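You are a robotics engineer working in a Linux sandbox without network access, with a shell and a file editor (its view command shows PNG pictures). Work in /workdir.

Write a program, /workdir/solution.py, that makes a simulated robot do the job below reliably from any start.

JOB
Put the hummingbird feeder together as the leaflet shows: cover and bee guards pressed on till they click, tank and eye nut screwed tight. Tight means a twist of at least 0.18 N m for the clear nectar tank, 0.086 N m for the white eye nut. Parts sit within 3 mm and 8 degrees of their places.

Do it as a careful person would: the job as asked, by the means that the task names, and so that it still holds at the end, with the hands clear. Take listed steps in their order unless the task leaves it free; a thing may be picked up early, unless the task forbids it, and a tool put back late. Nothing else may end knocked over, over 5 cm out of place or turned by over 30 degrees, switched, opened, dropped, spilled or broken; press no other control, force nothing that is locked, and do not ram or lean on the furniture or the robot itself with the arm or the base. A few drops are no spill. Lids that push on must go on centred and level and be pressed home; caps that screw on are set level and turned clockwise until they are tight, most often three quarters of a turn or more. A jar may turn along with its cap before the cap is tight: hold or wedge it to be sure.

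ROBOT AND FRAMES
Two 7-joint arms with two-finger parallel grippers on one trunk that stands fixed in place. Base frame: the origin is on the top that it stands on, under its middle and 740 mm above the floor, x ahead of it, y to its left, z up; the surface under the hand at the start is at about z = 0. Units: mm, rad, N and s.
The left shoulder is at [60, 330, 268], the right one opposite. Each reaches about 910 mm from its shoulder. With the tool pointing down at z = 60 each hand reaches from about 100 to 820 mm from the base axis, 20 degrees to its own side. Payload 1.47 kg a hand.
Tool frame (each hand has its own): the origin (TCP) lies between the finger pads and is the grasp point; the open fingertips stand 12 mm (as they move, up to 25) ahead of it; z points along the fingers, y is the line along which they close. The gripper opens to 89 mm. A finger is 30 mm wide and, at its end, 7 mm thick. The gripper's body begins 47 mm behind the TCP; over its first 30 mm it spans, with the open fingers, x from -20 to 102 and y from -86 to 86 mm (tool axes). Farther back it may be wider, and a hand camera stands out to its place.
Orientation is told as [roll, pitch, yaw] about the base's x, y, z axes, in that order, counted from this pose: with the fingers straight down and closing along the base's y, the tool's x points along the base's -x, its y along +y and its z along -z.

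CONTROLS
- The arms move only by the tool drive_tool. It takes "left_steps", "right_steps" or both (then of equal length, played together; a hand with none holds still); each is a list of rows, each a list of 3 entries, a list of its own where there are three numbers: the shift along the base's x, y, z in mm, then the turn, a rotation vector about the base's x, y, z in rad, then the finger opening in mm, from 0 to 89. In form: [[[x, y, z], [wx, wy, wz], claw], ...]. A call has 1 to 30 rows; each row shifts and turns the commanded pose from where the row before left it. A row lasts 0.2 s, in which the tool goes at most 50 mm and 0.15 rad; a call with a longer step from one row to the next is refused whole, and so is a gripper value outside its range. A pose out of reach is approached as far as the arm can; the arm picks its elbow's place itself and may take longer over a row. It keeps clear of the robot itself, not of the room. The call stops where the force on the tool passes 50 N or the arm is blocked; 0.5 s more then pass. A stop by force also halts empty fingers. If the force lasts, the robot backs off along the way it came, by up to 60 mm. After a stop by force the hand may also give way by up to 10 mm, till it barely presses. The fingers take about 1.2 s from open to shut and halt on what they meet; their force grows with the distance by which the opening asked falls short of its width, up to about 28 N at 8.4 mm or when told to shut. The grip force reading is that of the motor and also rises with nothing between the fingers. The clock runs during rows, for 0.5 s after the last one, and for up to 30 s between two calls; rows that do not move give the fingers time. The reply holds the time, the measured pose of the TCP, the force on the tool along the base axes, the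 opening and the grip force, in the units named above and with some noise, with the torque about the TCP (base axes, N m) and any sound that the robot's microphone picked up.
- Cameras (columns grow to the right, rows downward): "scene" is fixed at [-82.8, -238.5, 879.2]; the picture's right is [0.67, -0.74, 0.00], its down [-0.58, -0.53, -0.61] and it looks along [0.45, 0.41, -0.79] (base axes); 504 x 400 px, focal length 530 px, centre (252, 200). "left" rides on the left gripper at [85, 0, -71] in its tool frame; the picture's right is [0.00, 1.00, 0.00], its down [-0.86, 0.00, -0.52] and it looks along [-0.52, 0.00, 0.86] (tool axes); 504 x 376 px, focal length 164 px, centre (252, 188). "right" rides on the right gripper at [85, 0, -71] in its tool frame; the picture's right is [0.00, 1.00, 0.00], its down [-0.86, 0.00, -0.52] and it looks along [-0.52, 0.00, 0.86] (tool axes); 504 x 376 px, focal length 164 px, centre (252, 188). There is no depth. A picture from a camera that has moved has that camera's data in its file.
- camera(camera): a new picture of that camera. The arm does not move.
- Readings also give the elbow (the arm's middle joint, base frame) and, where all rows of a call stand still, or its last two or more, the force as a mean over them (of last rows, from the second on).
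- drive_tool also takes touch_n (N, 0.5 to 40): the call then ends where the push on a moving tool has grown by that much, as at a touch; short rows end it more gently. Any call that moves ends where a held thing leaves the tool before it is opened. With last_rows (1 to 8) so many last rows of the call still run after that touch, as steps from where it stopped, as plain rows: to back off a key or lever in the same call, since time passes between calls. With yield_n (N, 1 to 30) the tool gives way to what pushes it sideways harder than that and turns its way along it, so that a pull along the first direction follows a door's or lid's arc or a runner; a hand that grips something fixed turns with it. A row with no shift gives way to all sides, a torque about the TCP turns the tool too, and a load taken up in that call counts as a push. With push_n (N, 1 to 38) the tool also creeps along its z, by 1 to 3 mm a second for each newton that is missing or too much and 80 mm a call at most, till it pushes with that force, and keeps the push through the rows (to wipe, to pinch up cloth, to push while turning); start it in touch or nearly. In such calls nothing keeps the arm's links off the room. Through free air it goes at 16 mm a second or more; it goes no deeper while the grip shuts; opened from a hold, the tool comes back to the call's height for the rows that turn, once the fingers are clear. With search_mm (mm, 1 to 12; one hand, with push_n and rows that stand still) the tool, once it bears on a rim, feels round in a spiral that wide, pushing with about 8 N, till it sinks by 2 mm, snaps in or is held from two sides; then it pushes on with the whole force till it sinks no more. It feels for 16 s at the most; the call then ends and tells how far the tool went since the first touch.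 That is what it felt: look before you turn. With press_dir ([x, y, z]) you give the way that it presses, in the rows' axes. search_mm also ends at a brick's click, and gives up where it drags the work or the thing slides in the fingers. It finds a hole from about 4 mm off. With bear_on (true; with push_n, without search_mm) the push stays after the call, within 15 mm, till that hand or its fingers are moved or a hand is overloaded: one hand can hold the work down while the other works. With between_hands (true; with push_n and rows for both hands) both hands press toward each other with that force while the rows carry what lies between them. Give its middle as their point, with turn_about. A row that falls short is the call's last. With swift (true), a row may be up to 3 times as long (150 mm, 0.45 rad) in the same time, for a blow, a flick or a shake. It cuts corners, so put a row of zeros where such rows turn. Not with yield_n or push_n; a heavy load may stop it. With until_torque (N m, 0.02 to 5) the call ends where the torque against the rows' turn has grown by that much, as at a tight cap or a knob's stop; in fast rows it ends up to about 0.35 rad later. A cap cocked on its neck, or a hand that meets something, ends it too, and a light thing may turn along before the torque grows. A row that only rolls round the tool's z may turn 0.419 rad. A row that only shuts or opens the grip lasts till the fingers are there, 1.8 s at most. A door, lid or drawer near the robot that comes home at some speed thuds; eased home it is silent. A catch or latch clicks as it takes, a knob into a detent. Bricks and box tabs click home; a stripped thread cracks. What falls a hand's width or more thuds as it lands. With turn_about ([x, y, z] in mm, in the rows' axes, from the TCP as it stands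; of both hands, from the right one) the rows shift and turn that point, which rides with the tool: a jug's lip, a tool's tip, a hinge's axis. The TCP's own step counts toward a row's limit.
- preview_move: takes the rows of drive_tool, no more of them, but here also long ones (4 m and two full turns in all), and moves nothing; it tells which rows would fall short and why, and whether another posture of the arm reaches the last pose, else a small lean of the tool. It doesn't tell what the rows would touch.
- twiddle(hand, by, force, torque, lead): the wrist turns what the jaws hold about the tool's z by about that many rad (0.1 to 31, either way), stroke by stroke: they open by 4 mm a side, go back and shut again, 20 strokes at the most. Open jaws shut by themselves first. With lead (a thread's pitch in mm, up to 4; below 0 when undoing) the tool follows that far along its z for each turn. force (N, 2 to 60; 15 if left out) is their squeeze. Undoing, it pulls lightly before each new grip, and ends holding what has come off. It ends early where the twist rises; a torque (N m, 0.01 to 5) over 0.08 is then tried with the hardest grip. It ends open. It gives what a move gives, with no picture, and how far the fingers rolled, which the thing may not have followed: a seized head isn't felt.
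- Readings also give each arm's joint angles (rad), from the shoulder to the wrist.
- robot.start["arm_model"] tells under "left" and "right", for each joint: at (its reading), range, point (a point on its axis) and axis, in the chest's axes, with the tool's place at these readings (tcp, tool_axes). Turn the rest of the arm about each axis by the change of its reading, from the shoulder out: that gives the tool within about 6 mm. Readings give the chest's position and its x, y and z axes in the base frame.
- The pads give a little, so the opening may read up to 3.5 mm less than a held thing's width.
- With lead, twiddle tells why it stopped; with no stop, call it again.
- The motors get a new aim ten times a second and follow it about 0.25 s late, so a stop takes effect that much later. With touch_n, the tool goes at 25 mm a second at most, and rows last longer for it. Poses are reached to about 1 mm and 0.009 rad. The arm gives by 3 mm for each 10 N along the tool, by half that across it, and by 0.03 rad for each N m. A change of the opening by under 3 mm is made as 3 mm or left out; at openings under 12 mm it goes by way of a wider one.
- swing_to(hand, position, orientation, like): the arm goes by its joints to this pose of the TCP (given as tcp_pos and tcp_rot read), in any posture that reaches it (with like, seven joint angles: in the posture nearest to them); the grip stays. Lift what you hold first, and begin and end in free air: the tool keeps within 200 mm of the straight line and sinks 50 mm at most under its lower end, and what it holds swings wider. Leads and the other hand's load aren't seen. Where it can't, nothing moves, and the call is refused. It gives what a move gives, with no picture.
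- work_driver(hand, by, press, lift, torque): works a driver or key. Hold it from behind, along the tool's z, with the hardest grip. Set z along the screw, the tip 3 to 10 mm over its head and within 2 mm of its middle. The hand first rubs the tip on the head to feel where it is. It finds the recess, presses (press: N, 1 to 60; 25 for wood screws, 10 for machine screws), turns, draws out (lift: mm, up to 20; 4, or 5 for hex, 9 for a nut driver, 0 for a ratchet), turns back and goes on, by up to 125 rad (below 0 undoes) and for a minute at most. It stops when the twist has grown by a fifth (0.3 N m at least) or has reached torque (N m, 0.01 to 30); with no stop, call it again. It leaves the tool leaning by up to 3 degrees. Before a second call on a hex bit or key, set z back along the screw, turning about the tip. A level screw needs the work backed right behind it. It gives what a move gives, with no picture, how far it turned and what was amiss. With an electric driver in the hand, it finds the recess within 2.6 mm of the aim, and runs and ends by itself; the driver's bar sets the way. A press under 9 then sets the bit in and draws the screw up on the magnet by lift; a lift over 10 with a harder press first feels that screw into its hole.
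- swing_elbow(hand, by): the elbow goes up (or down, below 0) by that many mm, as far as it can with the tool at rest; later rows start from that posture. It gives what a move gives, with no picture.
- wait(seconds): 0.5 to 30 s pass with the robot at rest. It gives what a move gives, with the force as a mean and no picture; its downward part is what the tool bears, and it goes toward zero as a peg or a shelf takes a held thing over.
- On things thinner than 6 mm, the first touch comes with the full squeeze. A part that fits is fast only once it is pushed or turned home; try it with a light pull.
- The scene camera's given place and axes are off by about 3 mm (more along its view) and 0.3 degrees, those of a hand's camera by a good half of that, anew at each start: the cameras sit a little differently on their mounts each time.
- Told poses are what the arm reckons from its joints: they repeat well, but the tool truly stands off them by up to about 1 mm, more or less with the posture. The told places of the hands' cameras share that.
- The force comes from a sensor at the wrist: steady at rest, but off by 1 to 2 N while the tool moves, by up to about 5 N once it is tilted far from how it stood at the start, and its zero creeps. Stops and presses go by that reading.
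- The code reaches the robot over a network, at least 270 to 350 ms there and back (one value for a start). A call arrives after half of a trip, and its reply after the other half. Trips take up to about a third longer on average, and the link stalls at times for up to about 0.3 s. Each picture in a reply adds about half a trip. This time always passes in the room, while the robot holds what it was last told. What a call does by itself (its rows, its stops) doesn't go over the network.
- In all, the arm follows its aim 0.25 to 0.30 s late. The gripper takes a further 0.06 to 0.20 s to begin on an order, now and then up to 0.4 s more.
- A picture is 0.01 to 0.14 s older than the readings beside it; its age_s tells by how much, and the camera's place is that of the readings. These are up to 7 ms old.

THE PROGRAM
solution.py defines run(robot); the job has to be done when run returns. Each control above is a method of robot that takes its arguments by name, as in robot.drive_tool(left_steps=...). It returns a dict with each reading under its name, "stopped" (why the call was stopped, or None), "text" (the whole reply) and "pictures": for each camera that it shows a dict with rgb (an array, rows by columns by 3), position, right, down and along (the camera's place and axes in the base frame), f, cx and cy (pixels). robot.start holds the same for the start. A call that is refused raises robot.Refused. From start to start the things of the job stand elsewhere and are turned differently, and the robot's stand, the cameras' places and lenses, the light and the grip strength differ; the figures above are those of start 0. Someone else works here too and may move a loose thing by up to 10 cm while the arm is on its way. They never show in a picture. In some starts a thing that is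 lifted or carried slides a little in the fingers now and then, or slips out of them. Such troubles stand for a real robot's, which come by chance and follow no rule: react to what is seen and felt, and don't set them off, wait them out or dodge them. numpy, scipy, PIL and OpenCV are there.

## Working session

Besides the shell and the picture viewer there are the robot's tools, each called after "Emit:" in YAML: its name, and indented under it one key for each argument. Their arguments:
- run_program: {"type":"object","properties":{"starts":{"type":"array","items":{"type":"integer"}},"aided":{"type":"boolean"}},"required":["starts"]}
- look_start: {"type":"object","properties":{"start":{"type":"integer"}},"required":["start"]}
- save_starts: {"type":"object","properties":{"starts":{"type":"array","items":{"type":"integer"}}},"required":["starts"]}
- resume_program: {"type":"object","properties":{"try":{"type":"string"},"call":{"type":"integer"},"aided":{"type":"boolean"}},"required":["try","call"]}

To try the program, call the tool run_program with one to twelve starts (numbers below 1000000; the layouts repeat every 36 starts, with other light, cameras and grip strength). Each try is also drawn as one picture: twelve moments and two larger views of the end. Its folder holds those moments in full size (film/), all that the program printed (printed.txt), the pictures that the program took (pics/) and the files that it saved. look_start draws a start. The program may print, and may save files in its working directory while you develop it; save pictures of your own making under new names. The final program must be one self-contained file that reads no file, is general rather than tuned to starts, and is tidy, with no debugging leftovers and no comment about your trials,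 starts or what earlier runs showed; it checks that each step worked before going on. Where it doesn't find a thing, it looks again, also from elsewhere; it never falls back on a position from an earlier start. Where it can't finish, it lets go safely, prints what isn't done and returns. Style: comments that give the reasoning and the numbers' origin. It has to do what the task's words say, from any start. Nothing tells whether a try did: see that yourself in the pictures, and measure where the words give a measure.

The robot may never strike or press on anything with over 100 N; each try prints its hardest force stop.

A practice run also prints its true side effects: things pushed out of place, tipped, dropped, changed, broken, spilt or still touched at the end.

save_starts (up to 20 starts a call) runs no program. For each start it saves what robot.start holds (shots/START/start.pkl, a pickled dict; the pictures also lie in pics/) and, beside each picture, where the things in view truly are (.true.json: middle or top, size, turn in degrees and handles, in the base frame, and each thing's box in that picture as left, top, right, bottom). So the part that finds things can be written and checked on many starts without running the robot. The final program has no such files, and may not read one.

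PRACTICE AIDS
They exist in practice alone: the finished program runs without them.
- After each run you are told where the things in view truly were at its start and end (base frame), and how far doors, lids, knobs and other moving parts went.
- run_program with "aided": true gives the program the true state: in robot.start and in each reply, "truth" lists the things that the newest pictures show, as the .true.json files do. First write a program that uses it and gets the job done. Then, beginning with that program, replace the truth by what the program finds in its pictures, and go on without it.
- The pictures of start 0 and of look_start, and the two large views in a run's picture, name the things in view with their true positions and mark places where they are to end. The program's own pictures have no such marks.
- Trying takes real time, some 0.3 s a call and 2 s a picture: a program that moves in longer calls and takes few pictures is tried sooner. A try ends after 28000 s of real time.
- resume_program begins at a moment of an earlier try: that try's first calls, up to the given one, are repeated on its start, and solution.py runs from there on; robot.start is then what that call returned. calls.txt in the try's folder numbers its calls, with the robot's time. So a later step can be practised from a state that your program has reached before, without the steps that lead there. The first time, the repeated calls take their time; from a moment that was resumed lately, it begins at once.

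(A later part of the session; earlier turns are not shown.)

```bash
cd /workdir && ls -la . src dev runs
```

```text
.:
total 52
drwxr-xr-x  9 agent agent 4096 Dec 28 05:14 .
drwxr-xr-x 22 root  root  4096 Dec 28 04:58 ..
drwxr-xr-x  2 agent agent 4096 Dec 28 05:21 dev
-rw-r--r--  1 agent agent  833 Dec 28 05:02 mont.py
drwxr-xr-x  2 agent agent 4096 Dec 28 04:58 pics
drwxr-xr-x  8 agent agent 4096 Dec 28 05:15 runs
drwxr-xr-x 42 agent agent 4096 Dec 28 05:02 shots
-rw-r--r--  1 agent agent 4308 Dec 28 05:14 solution.py
drwxr-xr-x  2 agent agent 4096 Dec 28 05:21 src
drwxr-xr-x  3 agent agent 4096 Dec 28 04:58 start0
drwxr-xr-x  2 agent agent 4096 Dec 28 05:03 v

dev:
total 76
drwxr-xr-x 2 agent agent 4096 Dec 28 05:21 .
drwxr-xr-x 9 agent agent 4096 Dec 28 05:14 ..
-rw-r--r-- 1 agent agent 3246 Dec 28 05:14 base0.py
-rw-r--r-- 1 agent agent 1839 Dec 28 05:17 c1.py
-rw-r--r-- 1 agent agent 1408 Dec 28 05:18 c2.py
-rw-r--r-- 1 agent agent  784 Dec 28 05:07 crops.py
-rw-r--r-- 1 agent agent  505 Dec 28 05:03 e1.py
-rw-r--r-- 1 agent agent 1528 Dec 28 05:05 e2.py
-rw-r--r-- 1 agent agent 1085 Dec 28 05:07 e3.py
-rw-r--r-- 1 agent agent 1296 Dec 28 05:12 e4.py
-rw-r--r-- 1 agent agent 1062 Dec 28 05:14 e5.py
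-rw-r--r-- 1 agent agent 3728 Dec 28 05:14 m1.pkl
-rw-r--r-- 1 agent agent 1448 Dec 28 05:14 m1.py
-rw-r--r-- 1 agent agent  612 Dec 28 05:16 m2.py
-rw-r--r-- 1 agent agent 1882 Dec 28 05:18 m3.py
-rw-r--r-- 1 agent agent 6349 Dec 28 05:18 measure.py
-rw-r--r-- 1 agent agent 3764 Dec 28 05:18 shapes.py
-rw-r--r-- 1 agent agent 1301 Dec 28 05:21 t1.py

runs:
total 32
drwxr-xr-x 8 agent agent 4096 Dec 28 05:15 .
drwxr-xr-x 9 agent agent 4096 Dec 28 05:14 ..
drwxr-xr-x 3 agent agent 4096 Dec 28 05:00 002_start1
drwxr-xr-x 4 agent agent 4096 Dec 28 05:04 004_start0
drwxr-xr-x 4 agent agent 4096 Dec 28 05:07 005_start0
drwxr-xr-x 4 agent agent 4096 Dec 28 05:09 006_start3
drwxr-xr-x 4 agent agent 4096 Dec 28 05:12 007_start0
drwxr-xr-x 4 agent agent 4096 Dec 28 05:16 008_start0

src:
total 56
drwxr-xr-x 2 agent agent  4096 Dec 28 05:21 .
drwxr-xr-x 9 agent agent  4096 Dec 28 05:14 ..
-rw-r--r-- 1 agent agent  6546 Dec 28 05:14 10_geom.py
-rw-r--r-- 1 agent agent  8799 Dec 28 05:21 20_parts.py
-rw-r--r-- 1 agent agent  7219 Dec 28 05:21 30_robot.py
-rw-r--r-- 1 agent agent 17906 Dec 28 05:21 40_vision.py
```

```bash
cd /workdir && cat src/10_geom.py src/20_parts.py
```

```text
import itertools
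import math
import re

import cv2
import numpy as np
from scipy.spatial import ConvexHull
from scipy.spatial.transform import Rotation

# ======================================================================================
# Geometry. A pose is a 4 x 4 matrix; lengths are in mm and angles in rad.
# ======================================================================================

PI = math.pi
DEG = PI / 180
EX, EY, EZ = np.eye(3)
DOWN = np.diag([-1.0, 1.0, -1.0])       # the tool's axes at roll = pitch = yaw = 0


def norm(v):
    return float(np.linalg.norm(v))


def unit(v):
    v = np.asarray(v, float)
    return v / max(norm(v), 1e-12)


def rot(w):
    """The matrix of the rotation vector w (Rodrigues' formula)."""
    x, y, z = (float(c) for c in w)
    a = math.sqrt(x * x + y * y + z * z)
    if a < 1e-12:
        return np.eye(3)
    k = np.array([[0, -z, y], [z, 0, -x], [-y, x, 0]]) / a
    return np.eye(3) + math.sin(a) * k + (1 - math.cos(a)) * k @ k


def rotvec(R):
    return Rotation.from_matrix(R[:3, :3]).as_rotvec()


def pose(p=(0, 0, 0), R=None):
    T = np.eye(4)
    T[:3, 3] = p
    if R is not None:
        T[:3, :3] = R
    return T


def spin(axis, angle):
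    return pose(R=rot(np.asarray(axis, float) * angle))


def inv(T):
    return pose(-T[:3, :3].T @ T[:3, 3], T[:3, :3].T)


def apply(T, points):
    return np.asarray(points, float) @ T[:3, :3].T + T[:3, 3]


def shifted(T, by):
    return pose(T[:3, 3] + by, T[:3, :3])


def turned(T, w, about):
    """T turned by the rotation vector w about a point."""
    R = rot(w)
    return pose(about + R @ (T[:3, 3] - about), R @ T[:3, :3])


def angle_between(a, b):
    return math.acos(max(-1.0, min(1.0, float(np.dot(unit(a), unit(b))))))


def align(a, b):
    """The shortest rotation vector that takes direction a to direction b."""
    axis = np.cross(a, b)
    if norm(axis) < 1e-9:
        axis = np.cross(a, EY if abs(unit(a)[1]) < 0.9 else EX)
    return unit(axis) * angle_between(a, b)


def wrap(a):
    return (a + PI) % (2 * PI) - PI


def heading(v):
    return math.atan2(v[1], v[0])


def level(a):
    """The level unit vector with heading a."""
    return np.array([math.cos(a), math.sin(a), 0.0])


def down(yaw):
    return rot(EZ * yaw) @ DOWN


# Every solid is a closed loft: an array (rings, corners, 3), each ring joined to the next.

def lathe(profile, corners):
    """The solid swept about z by a counter-clockwise outline of (radius, z) points."""
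    a = np.arange(corners) * 2 * PI / corners
    grow = 1 + (PI / corners) ** 2 / 3      # makes the polygon's mean radius the true one
    return np.array([np.c_[max(r, 0.01) * grow * np.cos(a), max(r, 0.01) * grow * np.sin(a),
                           np.full(corners, z)] for r, z in profile])


def prism(outline, z0, z1):
    """The solid over a convex counter-clockwise outline of (x, y) points."""
    outline = np.asarray(outline, float)
    core = outline.mean(0) + 1e-3 * (outline - outline.mean(0))
    return np.array([np.c_[ring, np.full(len(ring), z)]
                     for ring, z in ((core, z0), (outline, z0), (outline, z1), (core, z1))])


def rectangle(x0, x1, y0, y1):
    return np.array([(x1, y0), (x1, y1), (x0, y1), (x0, y0)], float)


def box(x0, x1, y0, y1, z0, z1):
    return prism(rectangle(x0, x1, y0, y1), z0, z1)


def square_lathe(profile):
    """As lathe, with a square section; the profile holds (half width, z)."""
    return np.array([np.c_[rectangle(-1, 1, -1, 1) * max(r, 0.01), np.full(4, z)]
                     for r, z in profile])


class Mesh:
    """The four-cornered faces of some solids, and the edges between them."""

    def __init__(self, solids):
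        quads, ends, sides = [], [], []
        for s in solids:
            ahead, beside = np.roll(s, -1, 0), np.roll(s, -1, 1)
            index = sum(map(len, quads)) + np.arange(s[..., 0].size).reshape(s.shape[:2])
            quads.append(np.stack([s, beside, np.roll(ahead, -1, 1), ahead], 2).reshape(-1, 4, 3))
            # Each edge runs counter-clockwise round the first of its two faces.
            ends += [np.stack(e, 2).reshape(-1, 2, 3) for e in ((s, beside), (ahead, s))]
            sides += [np.stack([index, np.roll(index, 1, k)], 2).reshape(-1, 2) for k in (0, 1)]
        self.quads, ends, sides = (np.concatenate(x) for x in (quads, ends, sides))
        q = self.quads
        cross = np.cross(q[:, 2] - q[:, 0], q[:, 3] - q[:, 1])
        self.areas = np.linalg.norm(cross, axis=1) / 2
        self.normals = cross / np.maximum(2 * self.areas, 1e-12)[:, None]
        # The hair-thin rings that close a solid at its axis are no edges.
        width = np.linalg.norm(q[:, 1] - q[:, 0], axis=1) + np.linalg.norm(q[:, 2] - q[:, 3], axis=1)
        self.real = width > 0.3
        keep = self.real[sides].all(1)
        self.ends, self.sides = ends[keep], sides[keep]
        self.sharp = (self.normals[self.sides[:, 0]] * self.normals[self.sides[:, 1]]).sum(1) < 0.5
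        self.corners = np.unique(q.reshape(-1, 3).round(2), axis=0)

    def cloud(self, spacing):
        """Points all over the surface, about that far apart."""
        out = []
        for q in self.quads[self.real]:
            nu = 1 + math.ceil(max(norm(q[1] - q[0]), norm(q[2] - q[3])) / spacing)
            nv = 1 + math.ceil(max(norm(q[3] - q[0]), norm(q[2] - q[1])) / spacing)
            u, v = np.linspace(0, 1, nu)[:, None, None], np.linspace(0, 1, nv)[None, :, None]
            out.append(((q[0] * (1 - u) + q[1] * u) * (1 - v)
                        + (q[3] * (1 - u) + q[2] * u) * v).reshape(-1, 3))
        out = np.concatenate(out)
        return out[np.unique(np.round(out / spacing), axis=0, return_index=True)[1]]

    def depth(self, eye, rays):
        """For each ray from the eye, the multiple of it that meets the mesh first (inf: none)."""
        q = self.quads - eye
        reach = (self.normals * q[:, 0]).sum(1)
        front = (reach < 0) & self.real
        q, reach = q[front], reach[front]
        if not len(q) or not len(rays):
            return np.full(len(rays), np.inf)
        walls = np.cross(q, np.roll(q, -1, 1)).astype(np.float32)
        r32 = rays.astype(np.float32)
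        inside = r32 @ walls[:, 0].T <= 0
        for k in (1, 2, 3):
            inside &= r32 @ walls[:, k].T <= 0
        i, j = np.nonzero(inside)
        t = reach[j] / np.minimum((rays[i] * self.normals[front][j]).sum(1), -1e-9)
        out = np.full(len(rays), np.inf)
        np.minimum.at(out, i, t)
        return out


# ======================================================================================
# The parts. Their dimensions come from fitting these shapes to close-up pictures.
# A part's z axis points up as it sits in the finished feeder.
# ======================================================================================

class Kind:
    """One kind of thing: its shape, how it can lie and where it can be gripped.

    fold: the order of its symmetry about z (0: round). lies: for each way it can lie, roughly
    the direction in it that then points down; the first is the usual one. grips: (middle,
    closing axis, width). creases: whether its inner edges are crisp enough to be measured.
    """

    def __init__(self, name, colour, solids, fold, weight_at, lies, grips=(), count=1,
                 creases=True):
        self.name, self.colour, self.fold, self.count = name, colour, fold, count
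        self.solids, self.mesh, self.creases = solids, Mesh(solids), creases
        self.weight_at = np.array(weight_at, float)
        corners = self.mesh.corners
        self.hull = corners[ConvexHull(corners).vertices]
        self.middle = (corners.min(0) + corners.max(0)) / 2
        if fold != 1:
            self.middle[:2] = 0
        self.radius = float(np.linalg.norm(corners - self.middle, axis=1).max())
        self.cell = self.radius / (12 if self.radius < 40 else 22)      # of its outline templates
        self.fine = self.mesh.cloud(0.7 * self.cell)
        self.cloud = self.mesh.cloud(max(2.0, self.radius / 22))        # for collision checks
        self.lies = [self.settle(d) for d in lies]
        self.grips = [(np.array(c, float), unit(a), w) for c, a, w in grips]

    def settle(self, d):
        """Set down with direction d lowest, it topples till its weight can sink no further."""
        d, step = unit(d), 0.04
        arms = self.hull - self.weight_at
        ring = np.arange(36) * PI / 18
        while step > 1e-3:
            u = unit(np.cross(d, EY if abs(d[1]) < 0.9 else EX))
            near = d * math.cos(step) + math.sin(step) * (np.outer(np.cos(ring), u)
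                                                          + np.outer(np.sin(ring), np.cross(d, u)))
            heights = (arms @ near.T).max(0)
            if heights.min() < (arms @ d).max() - 1e-3:
                d = near[heights.argmin()]
            else:
                step /= 2
        return d

    def lying(self, d, yaw, xy):
        """Its pose on the table with direction d pointing down and its middle over xy."""
        R = rot(EZ * yaw) @ rot(align(d, -EZ))
        return pose(np.r_[np.asarray(xy)[:2] - (R @ self.middle)[:2], (self.hull @ d).max()], R)

    def spins(self, steps):
        """The turns about its own z that leave it looking the same."""
        n = self.fold or steps
        return [spin(EZ, 2 * PI * k / n) for k in range(n)]

    def lie_of(self, X):
        """The index of the way of lying nearest to pose X, and the angle to it."""
        d = -X[2, :3]
        if self.fold == 0:
            errors = [abs(angle_between(d, EZ) - angle_between(e, EZ)) for e in self.lies]
        else:
            errors = [min(angle_between(d, S[:3, :3] @ e) for S in self.spins(1))
                      for e in self.lies]
        return int(np.argmin(errors)), min(errors)


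def across(z, width, steps=12):
    """Grips across a round part at height z."""
    return [((0, 0, z), level(PI * k / steps), width) for k in range(steps)]


def fourfold(*solids):
    return [apply(spin(EZ, k * PI / 2), s) for k in range(4) for s in solids]


def holed(outer, inner, z0, z1):
    return np.array([np.c_[ring, np.full(len(ring), z)]
                     for ring, z in ((inner, z0), (outer, z0), (outer, z1), (inner, z1))])


def petal():
    a = np.arange(12) * PI / 6
    return prism(np.c_[11.8 + 5.4 * np.cos(a), 6.1 * np.sin(a)], 7.8, 10.4)


def holder_block():
    ring = np.array([level(PI / 4 + k * PI / 8)[:2] for k in range(16)])
    return holed(34 * ring / np.abs(ring).max(1)[:, None], 17 * ring, 0, 22)


DECK, COLLAR_TOP, TUBE_TOP = 11.7, 30.0, 31.0       # heights on the cover
TUBE_AT, SOCKET_AT = 46.0, 75.0                     # radii on the cover
COVER_SEAT = 16.0                                   # the cover's height once it has clicked
TANK_TOP, STEM_TOP = 122.0, 170.0                   # heights on the tank, from its mouth
UPRIGHT, UPTURNED, ON_SIDE = (0, 0, -1), (0, 0, 1), (1, 0, 0)

BASIN = Kind("basin", "red",
             [lathe([(0, 0), (59, 0), (61.4, 24), (59.2, 24), (56.8, 2.5), (0, 2.5)], 48)],
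             0, (0, 0, 7), [UPRIGHT],
             [(60 * level(k * PI / 8) + 17 * EZ, level(k * PI / 8), 4.0) for k in range(16)])
COVER = Kind("cover", "red",
             [lathe([(0, 0), (65.6, 0), (65.6, DECK), (21, DECK), (21, COLLAR_TOP),
                     (17.1, COLLAR_TOP), (17.1, DECK), (0, DECK)], 48)]
             + fourfold(holed(rectangle(62, 83, -8, 8),
                              rectangle(SOCKET_AT - 3.6, SOCKET_AT + 3.6, -3.6, 3.6), 0, DECK + 0.1),
                        lathe([(0, 9), (4.2, 9), (4.2, 28.5), (1.7, TUBE_TOP), (0, TUBE_TOP)], 12)
                        + TUBE_AT * EX),
             4, (0, 0, 11), [UPRIGHT], across(22, 42, 8))
# The cover clicked onto the basin, in the cover's frame.
BOWL = Kind("covered basin", "red", COVER.solids + [BASIN.solids[0] - COVER_SEAT * EZ],
            4, (0, 0, 0), [UPRIGHT], across(22, 42, 8))
PERCH = Kind("perch", "green",
             [box(-6.3, 6.3, -6.3, 6.3, 0, 13.6),
              square_lathe([(0, -11.6), (2.4, -11.6), (3.2, -10.8), (3.2, 1), (0, 1)]),
              box(5, 33, -2.45, 2.45, 0.3, 4.2),
              apply(pose((33, 0, 2.4), rot(EX * PI / 2)),
                    lathe([(0, -20), (2.6, -20), (2.6, 20), (0, 20)], 12))],
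             1, (8.4, 0, 4),
             [(0.36, 0, -0.93), (0.3, 0, 0.95), (-0.4, 0.92, 0), (-0.4, -0.92, 0),
              (-0.33, 0.88, -0.36), (-0.33, -0.88, -0.36)],
             [((0, 0, 7), EY, 13.0), ((0, 0, 10), EX, 13.0)], count=4, creases=False)
# Five petals: one pad bears on a petal's tip, the other on the two petals opposite.
FLOWER = Kind("flower", "white",
              [lathe([(4.7, 0), (8.1, 0), (8.1, 11.2), (4.7, 11.2)], 20)]
              + [apply(spin(EZ, k * 2 * PI / 5), petal()) for k in range(5)],
              5, (0, 0, 7.3), [UPRIGHT, UPTURNED],
              [(level(k * 2 * PI / 5) + 9 * EZ, level(k * 2 * PI / 5), 32.4) for k in range(5)],
              count=4)
GUARD = Kind("bee guard", "yellow",
             [lathe([(0, 0), (7.9, 0), (7.9, 10.7), (6.3, 10.8), (5.3, 13.5), (1.5, 15.6),
                     (0, 15.6)], 20)],
             0, (0, 0, 6), [UPRIGHT, ON_SIDE], across(6, 16), count=4, creases=False)
TANK = Kind("tank", "white",
            [lathe([(0, 0), (15.8, 0), (15.8, 21.6), (26.8, 35.5), (26.8, 110), (25.2, 116),
                    (20.8, 120.4), (14.8, TANK_TOP), (4, TANK_TOP), (4, STEM_TOP - 1.5),
                    (2.5, STEM_TOP), (0, STEM_TOP)], 32)],
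            0, (0, 0, 70), [ON_SIDE, UPRIGHT], across(75, 54) + across(104, 54), creases=False)
HAT = Kind("rain hat", "red",
           [lathe([(4.1, 14), (12, 14), (59, 0), (61.8, 0), (61.8, 2), (12, 17.1), (12, 30),
                   (4.1, 30)], 48)],
           0, (0, 0, 10), [UPRIGHT], across(24, 24))
MOAT = Kind("ant moat", "green",
            [lathe([(4.25, 0), (20, 0), (23, 20), (21.2, 20), (18.5, 2.5), (8, 2.5), (8, 22),
                    (4.25, 22)], 32)],
            0, (0, 0, 8), [UPRIGHT, (0.1, 0, 1), ON_SIDE], across(17, 46))
NUT = Kind("eye nut", "white",
           [lathe([(3.9, 0), (11, 0), (11, 13.3), (9, 15.9), (0, 15.9), (0, 10), (3.9, 10)], 24),
            apply(pose((0, 0, 28), rot(EX * PI / 2)),
                  lathe([(7, -4), (14.4, -4), (14.4, 4), (7, 4)], 24))],
           2, (0, 0, 17), [(0, 0.97, 0.23), UPRIGHT],
           [((0, 0, 32), EY, 8.0), ((0, 0, 28), EX, 29.0), ((0, 0, 7), EX, 22.0)])
PARTS = [BASIN, COVER, PERCH, FLOWER, GUARD, TANK, HAT, MOAT, NUT]

# The wooden holders and the leaflet are only in the way.
BLOCK = Kind("wooden block", "wood", [holder_block()], 4, (0, 0, 10), [UPRIGHT])
BAR = Kind("wooden bar", "wood", [box(-135, 135, -20, 20, 0, 18)], 2, (0, 0, 9), [UPRIGHT])
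# An A3 sheet leaning back by 30 degrees; x points from its foot to its back.
LEAFLET_FACE = pose((0, 0, 4), rot(EY * 30 * DEG))
LEAFLET = Kind("leaflet", "paper", [apply(LEAFLET_FACE, box(0, 3, -210, 210, 0, 298))],
               1, (75, 0, 130), [], creases=False)


class Thing:
    """One thing on the table. fitted: it has been built into the feeder."""

    def __init__(self, kind, X):
        self.kind, self.X, self.fitted = kind, X, False

    @property
    def middle(self):
        return apply(self.X, self.kind.middle)
```

```bash
cd /workdir && cat src/30_robot.py src/40_vision.py
```

```text
# ======================================================================================
# The shapes of the hand and the arm
# ======================================================================================

HANDS = ("left", "right")


def other(hand):
    return HANDS[1 - HANDS.index(hand)]


def tip_z(opening):
    """How far the fingertips stand ahead of the TCP: each swings on a 55 mm parallel link."""
    return 12 + math.sqrt(55 ** 2 - (35.5 - (89 - opening) / 2) ** 2) - 42


# Boxes (x0, x1, y0, y1, z0, z1) measured with the other hand's camera. In the tool frame: the
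# palm, the body, the wrist, the cable box, the camera and its stalk.
HAND_BOXES = np.array([(-27, 31, -51, 51, -80, -47), (-37, 37, -51, 51, -150, -80),
                       (-42, 42, -42, 42, -290, -150), (-60, -30, -18, 18, -122, -78),
                       (72, 108, -15, 15, -98, -62), (30, 80, -8, 8, -128, -82)], float)
# From a pad's face and tip: the tip, the pad and the two parts of the linkage.
FINGER_BOXES = np.array([(-15, 15, 0, 7, -10, 0), (-15, 15, 0, 13, -44, -10),
                         (-15, 15, 0, 28, -56, -40), (-9, 9, 0, 51, -100, -52)], float)


def finger_boxes(opening, shut_to=None):
    """The boxes of both fingers; with shut_to, all that they sweep while they shut that far."""
    inner = opening if shut_to is None else shut_to
    tips = [tip_z(o) for o in np.linspace(inner, opening, 4)]
    one = FINGER_BOXES + (0, 0, inner / 2, opening / 2, min(tips), max(tips))
    return np.r_[one, one[:, [0, 1, 3, 2, 4, 5]] * (1, 1, -1, -1, 1, 1)]


def hand_boxes(opening, shut_to=None):
    return np.r_[finger_boxes(opening, shut_to), HAND_BOXES]


def box_corners(boxes):
    return np.concatenate([boxes[:, c] for c in itertools.product((0, 1), (2, 3), (4, 5))])


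def box_gaps(boxes, points):
    """For each box, its distance from the nearest of the points (below 0: one is inside)."""
    if not len(points):
        return np.full(len(boxes), np.inf)
    p = points.astype(np.float32)[None]
    d = np.maximum(boxes[:, None, 0::2].astype(np.float32) - p,
                   p - boxes[:, None, 1::2].astype(np.float32))
    return (np.sqrt((np.maximum(d, 0) ** 2).sum(2)) + np.minimum(d.max(2), 0)).min(1)


def segment_distances(a, b, points):
    t = np.clip((points - a) @ (b - a) / max(float((b - a) @ (b - a)), 1e-9), 0, 1)
    return np.linalg.norm(points - a - t[:, None] * (b - a), axis=1)


def about_y(a):
    c, s, o = np.cos(a), np.sin(a), np.zeros_like(a)
    return np.stack([c, o, s, o, o + 1, o, -s, o, c], -1).reshape(np.shape(a) + (3, 3))


def about_z(a):
    c, s, o = np.cos(a), np.sin(a), np.zeros_like(a)
    return np.stack([c, -s, o, s, c, o, o, o, o + 1], -1).reshape(np.shape(a) + (3, 3))


class Arm:
    """The kinematics of one arm. With all joints at 0 it points straight up; joints 1, 3, 5
    and 7 then turn about z and the others about y. The links are those of arm_model."""

    UPPER = np.array([52.5, 0, 293.0])      # shoulder to elbow
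    FORE = np.array([-77.5, 0, 342.5])      # elbow to wrist
    HAND = np.array([-76.0, 0, 246.8])      # wrist to TCP

    def __init__(self, start, hand):
        model = start["arm_model"][hand]
        self.shoulder = np.array(start["chest position"]) + model["point"][0]
        self.limits = np.array(model["range"])
        mirror = np.sign(model["axis"][0][2])       # the left arm's joints count the other way
        self.signs = np.array([mirror, 1, mirror, 1, mirror, 1, mirror])
        self.side = np.sign(self.shoulder[1])

    def frames(self, q):
        """The elbow, the wrist and the tool's pose at the joint readings q."""
        q = np.asarray(q, float) * self.signs
        R3 = about_z(q[0]) @ about_y(q[1]) @ about_z(q[2])
        R4 = R3 @ about_y(q[3])
        R6 = R4 @ about_z(q[4]) @ about_y(q[5])
        elbow = self.shoulder + R3 @ self.UPPER
        wrist = elbow + R4 @ self.FORE
        return elbow, wrist, pose(wrist + R6 @ self.HAND, R6 @ about_z(q[6] + PI))

    def column(self):
        """The fixed foot and column as capsules (end, end, radius)."""
        foot = self.shoulder * (1, 1, 0)
        return [(foot - 30 * EZ, foot - 29 * EZ, 75.0), (foot, self.shoulder, 52.0)]

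    def capsules(self, q):
        """The moving links as capsules, from the shoulder to the hand's body."""
        elbow, wrist, T = self.frames(q)
        axis = level(q[0] * self.signs[0] + PI / 2)
        flange = apply(T, (0, 0, -self.HAND[2]))
        return [(self.shoulder - 55 * axis, self.shoulder + 55 * axis, 58.0),
                (self.shoulder, elbow, 75.0), (elbow, wrist, 70.0), (wrist, flange, 58.0),
                (flange, apply(T, (0, 0, -80)), 50.0)]

    def postures(self, T):
        """All postures that reach T, the last joint taken in steps of 3 degrees.

        That joint fixes the wrist's place, its distance fixes the elbow's bend, and the forearm
        must be square to the sixth axis. Gives joint readings, elbows and wrists."""
        q7 = np.tile(np.arange(self.limits[6, 0], self.limits[6, 1], 3 * DEG), 2)
        branch = np.repeat([1.0, -1.0], len(q7) // 2)
        R6 = T[:3, :3] @ about_z(-q7 - PI)
        wrist = T[:3, 3] - R6 @ self.HAND
        d = wrist - self.shoulder
        span = np.linalg.norm(d, axis=1)
        d /= span[:, None]
        a, b = norm(self.UPPER), norm(self.FORE)
        bend = (span ** 2 - a * a - b * b) / (2 * a * b)
        q4 = (math.atan2(*self.UPPER[::2]) - math.atan2(*self.FORE[::2])
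              + np.arccos(np.clip(bend, -1, 1)))
        in_plane = self.UPPER + about_y(q4) @ self.FORE
        lean = np.arctan2(in_plane[:, 0], in_plane[:, 2])
        y6 = R6[:, :, 1]
        along = (d * y6).sum(1)
        e1 = y6 - along[:, None] * d
        size = np.maximum(np.linalg.norm(e1, axis=1), 1e-9)
        e1 /= size[:, None]
        k = -along / size / np.tan(q4 - lean)
        ok = (np.abs(bend) < 1) & (np.abs(k) < 1)
        u = k[:, None] * e1 + (branch * np.sqrt(np.maximum(1 - k * k, 0)))[:, None] * np.cross(d, e1)
        y3, z3 = np.cross(d, u), np.cos(lean)[:, None] * d - np.sin(lean)[:, None] * u
        y3, z3, R6, q4, q7, wrist = (x[ok] for x in (y3, z3, R6, q4, q7, wrist))
        R3 = np.stack([np.cross(y3, z3), y3, z3], 2)
        rest = np.swapaxes(R3 @ about_y(q4), 1, 2) @ R6
        q = np.stack([np.arctan2(z3[:, 1], z3[:, 0]), np.arccos(np.clip(z3[:, 2], -1, 1)),
                      np.arctan2(R3[:, 2, 1], -R3[:, 2, 0]), q4,
                      np.arctan2(-rest[:, 0, 1], rest[:, 1, 1]),
                      np.arctan2(-rest[:, 2, 0], rest[:, 2, 2]), q7], 1)
        twin = q * (1, -1, 1, 1, 1, 1, 1) + (PI, 0, PI, 0, 0, 0, 0)      # the shoulder's other way
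        q = np.r_[q, twin]
        q[:, [0, 2]] = wrap(q[:, [0, 2]])
        q *= self.signs
        ok = ((q > self.limits[:, 0] + 0.01) & (q < self.limits[:, 1] - 0.01)).all(1)
        elbow = self.shoulder + R3 @ self.UPPER
        return q[ok], np.r_[elbow, elbow][ok], np.r_[wrist, wrist][ok]


# The stand of the overhead camera between the arms, as capsules.
MAST = [(np.array([-5.0, 0, 0]), np.array([-25.0, 0, 90]), 55.0),
        (np.array([-60.0, 0, 100]), np.array([-110.0, 0, 750]), 35.0)]


# ======================================================================================
# Seeing. Things are found by their colour and outline and then measured by fitting their
# model's edges to the pictures.
# ======================================================================================

# For each colour, a mix of red, green and blue that is high on it and low on all else nearby.
CONTRAST = {"red": (1, -1, 0), "green": (-1, 1, 0), "yellow": (0, 1, -1), "white": (0, 0, 1),
            "wood": (1, 0, -1), "paper": (1, 0, -1)}
GRID = 4        # px: what hides the table is worked out on a grid this coarse


def ramp(x, zero_at, one_at):
    return np.clip((x - zero_at) / (one_at - zero_at), 0, 1)


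def sample(image, uv, mode=cv2.INTER_LINEAR):
    """The image at the pixel positions uv (rows, columns, 2); 0 outside it."""
    uv = np.clip(uv, -1e4, 1e4).astype(np.float32)
    return cv2.remap(image, uv[..., 0], uv[..., 1], mode)


class Picture:
    """A picture with the place of its camera. mount: the error of a hand camera's seat (shift
    and turn, tool axes), shared by all its pictures so that a calibration reaches them all."""

    def __init__(self, shot, robot_shapes, tool=None, opening=89.0, mount=None):
        self.rgb = np.asarray(shot["rgb"], np.float32)
        self.size = np.array(self.rgb.shape[1::-1])
        self.f, self.centre = shot["f"], np.array([shot["cx"], shot["cy"]]) - 0.5
        axes = np.array([shot["right"], shot["down"], shot["along"]], float).T
        self.told = pose(shot["position"], Rotation.from_matrix(axes).as_matrix())
        self.tool, self.mount, self.robot_shapes = tool, mount, robot_shapes
        self.own = []       # the hand in front of its own camera
        if tool is not None:
            boxes = np.r_[finger_boxes(opening), HAND_BOXES[:3]]
            self.own = [(Mesh([box(*b) for b in boxes]), tool)]
        self.cache = {}
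        self.place()

    def place(self):
        self.eye, self.axes = self.told[:3, 3], self.told[:3, :3]
        if self.tool is not None:
            R = self.tool[:3, :3]
            self.eye, self.axes = self.eye + R @ self.mount[:3], rot(R @ self.mount[3:]) @ self.axes

    def project(self, points):
        q = (points - self.eye) @ self.axes
        return q[..., :2] / np.maximum(q[..., 2:], 1e-3) * self.f + self.centre

    def rays(self, uv):
        flat = (np.asarray(uv, float) - self.centre) / self.f
        return np.concatenate([flat, np.ones_like(flat[..., :1])], -1) @ self.axes.T

    def on_plane(self, uv, z):
        rays = self.rays(uv)
        return self.eye + rays * (z - self.eye[2]) / np.minimum(rays[..., 2:], -1e-6)

    def contains(self, uv, border=3):
        return ((uv > border) & (uv < self.size - 1 - border)).all(-1)

    def depth(self, mesh, X, rays):
        return mesh.depth(apply(inv(X), self.eye), rays @ X[:3, :3])

    def kept(self, key, make):
        if key not in self.cache:
            self.cache[key] = make()
        return self.cache[key]

    def contrast(self, colour):
        mix = CONTRAST.get(colour, (1 / 3, 1 / 3, 1 / 3))
        return self.kept(("contrast", colour), lambda: self.rgb @ np.array(mix, np.float32))

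    def open_view(self, leaflet=None):
        """1 where the picture looks down past the robot (and the leaflet), else 0."""
        def make():
            u, v = np.meshgrid(*(np.arange(GRID / 2, n, GRID) for n in self.size))
            rays = self.rays(np.stack([u, v], -1)).reshape(-1, 3)
            rays /= np.linalg.norm(rays, axis=1)[:, None]
            hidden = rays[:, 2] > -0.2
            for mesh, X in self.own + ([] if leaflet is None else [(LEAFLET.mesh, leaflet)]):
                hidden |= np.isfinite(self.depth(mesh, X, rays))
            for a, b, radius in self.robot_shapes:
                for ball in np.linspace(a, b, 2 + int(norm(b - a) / 35)) - self.eye:
                    if norm(ball) > radius + 15:
                        hidden |= rays @ ball > math.sqrt(ball @ ball - radius ** 2)
            hidden = cv2.dilate(hidden.reshape(u.shape).astype(np.uint8), np.ones((3, 3), np.uint8))
            return 1 - cv2.resize(hidden, tuple(map(int, self.size)),
                                  interpolation=cv2.INTER_NEAREST).astype(np.float32)
        return self.kept(("open", None if leaflet is None else leaflet.tobytes()), make)

    def tones(self):
        """log(red / green), log(green / blue) and log(blue), each less that of the grey table,
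        which takes out the camera's exposure and colour cast."""
        def make():
            rgb = cv2.GaussianBlur(self.rgb, (0, 0), 0.6) + 6
            some = rgb[::3, ::3][self.open_view()[::3, ::3] > 0]
            grey = some[(some.min(1) > 0.8 * some.max(1)) & (some.max(1) < 200)]
            table = np.median(grey, 0) if len(grey) > 200 else np.full(3, 100, np.float32)
            r, g, b = cv2.split(np.log(rgb / table))
            return r - g, g - b, b
        return self.kept("tones", make)

    def share(self, colour):
        """How far each pixel has that colour, 0 to 1. The bounds lie between the tones
        measured on the things and those of the table."""
        def make():
            a, b, light = self.tones()
            if colour == "red":
                return ramp(a, 0.5, 0.85) * ramp(b, 0.65, 0.45)
            if colour == "green":
                return ramp(a, -0.12, -0.26) * ramp(b, 0.0, 0.12)
            if colour == "yellow":
                return ramp(b, 0.35, 0.65) * ramp(a, 0.7, 0.5) * ramp(a, -0.12, 0.0)
            if colour == "white":
                return ramp(light, 0.22, 0.45) * ramp(np.abs(a), 0.25, 0.15) * ramp(b, 0.3, 0.2)
            if colour == "wood":
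                return ramp(a + b, 0.2, 0.35) * ramp(a, 0.6, 0.45) * ramp(a, -0.02, 0.03) * ramp(b, 0.08, 0.15)
            if colour == "paper":
                return ramp(a + b, 0.1, 0.18) * ramp(a, 0.5, 0.35) * ramp(b, 0.45, 0.35) * ramp(a, 0.0, 0.04)
            return ramp(np.abs(a), 0.16, 0.1) * ramp(np.abs(b), 0.18, 0.12) * ramp(light, 0.5, 0.35)
        return self.kept(("share", colour), make)

    def silhouette(self, things, grow):
        """1 where the things' outlines, grown by so many px, cover the picture."""
        mask = np.zeros(self.rgb.shape[:2], np.uint8)
        for thing in things:
            for solid in thing.kind.solids:
                points = apply(thing.X, solid.reshape(-1, 3))
                if ((points - self.eye) @ self.axes[:, 2]).min() > 5:
                    uv = np.clip(self.project(points), -3000, 3000).round().astype(np.int32)
                    cv2.fillConvexPoly(mask, cv2.convexHull(uv), 1)
        return cv2.dilate(mask, np.ones((2 * grow + 1,) * 2, np.uint8)).astype(np.float32)


def model_edges(kind, X, picture, hiders, creases):
    """Points on the edges that the picture should show: places, pixels, outward normals in the
    picture, and which of them lie on the thing's outline."""
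    mesh = kind.mesh
    front = (mesh.normals * (mesh.quads[:, 0] - apply(inv(X), picture.eye))).sum(1) < 0
    first, second = front[mesh.sides].T
    chosen = np.nonzero((first != second) | (first & second & mesh.sharp & creases))[0]
    ends = apply(X, mesh.ends[chosen])
    uv = picture.project(ends)
    seen = picture.contains(uv, -200).all(1)
    chosen, ends, along = chosen[seen], ends[seen], (uv[:, 1] - uv[:, 0])[seen]
    if not len(chosen):
        return np.zeros((0, 3)), np.zeros((0, 2)), np.zeros((0, 2)), np.zeros(0, bool)
    length = np.linalg.norm(along, axis=1) + 1e-9
    run = np.cumsum(length)
    at = np.arange(0.5, run[-1], max(1.5, run[-1] / 600))
    k = np.searchsorted(run, at)
    t = ((run[k] - at) / length[k])[:, None]
    points = ends[k, 0] * t + ends[k, 1] * (1 - t)
    normals = along[k, ::-1] * (-1, 1) / (length[k] * np.where(first[chosen[k]], 1, -1))[:, None]
    uv, rays = picture.project(points), points - picture.eye
    keep = picture.contains(uv)
    limit = 1 - 0.4 / np.linalg.norm(rays, axis=1)
    for other_mesh, Y in [(mesh, X)] + picture.own + hiders:
        keep[keep] = picture.depth(other_mesh, Y, rays[keep]) > limit[keep]
    points, uv, normals = points[keep], uv[keep], normals[keep]
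    outline = np.isinf(picture.depth(mesh, X, picture.rays(uv + 1.2 * normals)))
    keep = outline | creases
    return points[keep], uv[keep], normals[keep], outline[keep]


def picture_edges(picture, colour, uv, normals, outline, reach):
    """How far along each normal the nearest strong edge lies (px), and how much it counts.

    On the outline the thing's colour must fall off outward; inside, any step in brightness does."""
    steps = np.arange(-reach - 0.75, reach + 0.8, 0.25)
    line = uv[:, None] + normals[:, None] * steps[None, :, None]
    tint, light = (sample(picture.contrast(c), line, cv2.INTER_CUBIC) for c in (colour, None))
    fall = np.where(outline[:, None], tint[:, :-6] - tint[:, 6:],
                    np.abs(light[:, :-6] - light[:, 6:]))
    steps = steps[3:-3]
    peak = np.zeros(fall.shape, bool)
    peak[:, 1:-1] = (fall[:, 1:-1] >= fall[:, :-2]) & (fall[:, 1:-1] > fall[:, 2:])
    nearness = np.exp(-0.5 * (steps / np.where(outline, reach, 1.2)[:, None]) ** 2)
    j = np.clip(np.argmax(fall * peak * nearness, 1), 1, len(steps) - 2)
    row = np.arange(len(j))
    y0, y1, y2 = fall[row, j - 1], fall[row, j] * peak[row, j], fall[row, j + 1]
    offset = steps[j] + 0.25 * np.clip(0.5 * (y0 - y2) / np.minimum(y0 - 2 * y1 + y2, -1e-6), -1, 1)
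    usual = max(float(np.median(y1[outline])) if outline.any() else 0.0, 10.0)
    return offset, np.where(outline, ramp(y1, max(3.0, 0.15 * usual), usual), ramp(y1, 8, 30))


MOUNT_SPREAD = np.array([2, 2, 2, 0.004, 0.004, 0.004])     # of a hand camera's seat, as told


def fit(kind, X, pictures, spread=(20, 20, 20, 0.5, 0.5, 0.5), reaches=(5, 3, 2, 1.5), axes=None,
        others=(), mount=None):
    """Moves pose X till the model's edges lie on the pictures' edges (Gauss-Newton).

    spread: how far the middle and the turn may be expected to differ from X, along the given
    axes (else the base's). reaches: px searched in each round. With a mount, the camera's seat
    is fitted too. Gives the pose and the share of the outline that was found where expected."""
    start, bias, found = X, 0.0, 0.0
    frame = np.kron(np.eye(2), np.eye(3) if axes is None else axes)
    prior = frame @ np.diag(1 / np.square(np.asarray(spread, float))) @ frame.T
    middle = apply(X, kind.middle)
    hiders = [(t.kind.mesh, t.X) for t in others
              if norm(t.middle - middle) < t.kind.radius + kind.radius + 40]
    for reach in reaches:
        terms = []
        for picture in pictures:
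            points, uv, normals, outline = model_edges(kind, X, picture, hiders,
                                                       kind.creases and reach <= 2)
            if outline.sum() >= 8:
                offset, weight = picture_edges(picture, kind.colour, uv, normals, outline, reach)
                terms.append((picture, apply(inv(X), points), uv + normals * offset[:, None],
                              normals, outline, weight))
        if not terms:
            return X, 0.0
        for _ in range(3):
            # The unknowns: the pose (6), how much blur swells the outline (1), the mount (6).
            middle = apply(X, kind.middle)
            H, g = np.zeros((13, 13)), np.zeros(13)
            H[:6, :6], H[6, 6], H[7:, 7:] = prior, 1 / 0.15 ** 2, np.diag(MOUNT_SPREAD ** -2.0)
            g[:6] = prior @ np.r_[middle - apply(start, kind.middle),
                                  rotvec(X[:3, :3] @ start[:3, :3].T)]
            g[6] = H[6, 6] * bias
            if mount is not None:
                g[7:] = H[7:, 7:] @ mount
            hits = []
            for picture, local, edge, normals, outline, weight in terms:
                points = apply(X, local)
                q = (points - picture.eye) @ picture.axes
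                miss = ((picture.project(points) - edge) * normals).sum(1) + bias * outline
                slope = (np.c_[normals, -(normals * q[:, :2]).sum(1) / q[:, 2]]
                         * picture.f / q[:, 2:]) @ picture.axes.T
                J = np.c_[slope, np.cross(points - middle, slope), outline, np.zeros((len(q), 6))]
                if mount is not None:
                    R = picture.tool[:3, :3]
                    J[:, 7:] = -np.c_[slope @ R, np.cross(points - picture.eye, slope) @ R]
                # Neighbouring points err alike: a picture counts as 40 points good to 0.3 px.
                w = weight / (1 + (miss / (0.35 * reach)) ** 2) * min(1, 40 / len(q)) / 0.3 ** 2
                H += J.T @ (J * w[:, None])
                g += J.T @ (miss * w)
                hits.append(((np.abs(miss) < 1.0) & (weight > 0))[outline])
            step = -np.linalg.solve(H, g)
            X, bias = shifted(turned(X, step[3:6], middle), step[:3]), bias + step[6]
            if mount is not None:
                mount += step[7:]
                for picture in pictures:
                    picture.place()
            found = float(np.concatenate(hits).mean())
    return X, found


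def match(kind, guesses, near, reach, views):
    """Slides each guessed pose up to reach mm over the table and scores its outline against the
    pixels of its colour (overlap over union, nearby). views: (picture, mask of usable pixels).
    Gives (score, pose) at each guess's best place, the best first."""
    cell, z = kind.cell, near[2]
    slide = int(round(reach / cell))
    clouds = np.array([apply(X, kind.fine) for X in guesses])
    ring = np.ones((2 * max(2, int(round(4 / cell))) + 1,) * 2, np.uint8)
    totals = np.zeros((len(guesses), 3, 2 * slide + 1, 2 * slide + 1), np.float32)
    for picture, usable in views:
        # Both the picture and the guesses are cast from the camera onto the plane at height z.
        eye = picture.eye
        scale = (eye[2] - z) / np.maximum(eye[2] - clouds[..., 2:], 0.4 * (eye[2] - z))
        cells = np.round((eye[:2] + (clouds[..., :2] - eye[:2]) * scale - near[:2]) / cell).astype(int)
        half = int(np.abs(cells).max()) + len(ring) // 2 + 1
        ticks = np.arange(-half - slide, half + slide + 1) * cell
        x, y = np.meshgrid(near[0] + ticks, near[1] + ticks)
        uv = picture.project(np.stack([x, y, np.full(x.shape, z)], -1))
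        known = sample(usable, uv)
        colour = sample(picture.share(kind.colour), uv) * known
        for total, spots in zip(totals, cells + half):
            shape = np.zeros((2 * half + 1,) * 2, np.float32)
            shape[spots[:, 1], spots[:, 0]] = 1
            shape = cv2.blur(cv2.morphologyEx(shape, cv2.MORPH_CLOSE, np.ones((2, 2)), anchor=(0, 0)), (1, 1))
            total += np.array([cv2.matchTemplate(image, template, cv2.TM_CCORR) for image, template in
                               ((colour, shape), (known, shape),
                                (colour, cv2.dilate(shape, ring) - shape))]) / shape.sum()
    both, seen, beside = totals.transpose(1, 0, 2, 3)
    # Of an outline that is mostly hidden, the hidden part counts against it.
    scores = both / (np.maximum(seen, 0.6 * len(views)) + beside)
    out = []
    for X, score in zip(guesses, scores):
        j, i = np.unravel_index(score.argmax(), score.shape)
        out.append((float(score[j, i]), shifted(X, np.array([i - slide, j - slide, 0]) * cell)))
    return sorted(out, key=lambda pair: -pair[0])


def guesses_for(kind, near, lies=None):
    """Its poses at that place, for each way of lying and in yaw steps that move its ends little."""
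    out = []
    for d in kind.lies if lies is None else lies:
        fold = kind.fold if abs(d[2]) > 0.999 else 1
        count = math.ceil((24 if kind.radius < 40 else 60) / fold) if fold else 1
        out += [kind.lying(d, 2 * PI * k / (count * max(fold, 1)), near) for k in range(count)]
    return out


def find_leaflet(pictures):
    """The pose at which the most paper is seen on the leaflet's face, with none beside it and the
    table before it; None where there is no such pose."""
    y, s = (a.ravel() for a in np.meshgrid(np.linspace(-195, 195, 9), np.linspace(12, 286, 7)))
    face = apply(LEAFLET_FACE, np.c_[0 * y, y, s])
    s = np.linspace(20, 280, 5)
    round_it = apply(LEAFLET_FACE, np.r_[np.c_[0 * s, 0 * s - 235, s], np.c_[0 * s, 0 * s + 235, s],
                                         np.c_[0 * s, s * 1.4 - 210, 0 * s + 325]])
    before = np.c_[np.full(9, -25.0), np.linspace(-195, 195, 9), np.zeros(9)]
    maps = []
    for p in pictures:
        paper, seen = np.maximum(p.share("paper"), 0.4 * p.share("red")), p.open_view()
        maps.append([cv2.blur(m * seen, (5, 5)) for m in
                     (paper - 0.4, -paper, 1.5 * (p.share("table") - 0.6))])

    def scores(places, yaw):
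        total = 0
        for picture, three in zip(pictures, maps):
            for points, image in zip((face, round_it, before), three):
                world = places[:, None] + points @ rot(EZ * yaw).T
                total = total + sample(image, picture.project(world)).sum(1)
        return total

    def best(centre, span, step, yaws):
        x, y = (a.ravel() for a in np.meshgrid(*[np.arange(-span, span + 1, step)] * 2))
        places = centre + np.c_[x, y, 0 * x]
        table = np.array([scores(places, yaw) for yaw in yaws])
        i, j = np.unravel_index(table.argmax(), table.shape)
        return table[i, j], places[j], yaws[i]

    _, place, yaw = best(np.array([400.0, 0, 0]), 700, 35, np.arange(-PI, PI, 12 * DEG))
    _, place, yaw = best(place, 60, 10, yaw + np.arange(-15, 16, 3) * DEG)
    score, place, yaw = best(place, 12, 3, yaw + np.arange(-3, 4) * DEG)
    if score < 8:
        return None
    return fit(LEAFLET, pose(place, rot(EZ * yaw)), pictures, (8, 8, 0.1, 1e-3, 1e-3, 0.04),
               (8, 5, 3))[0]
```

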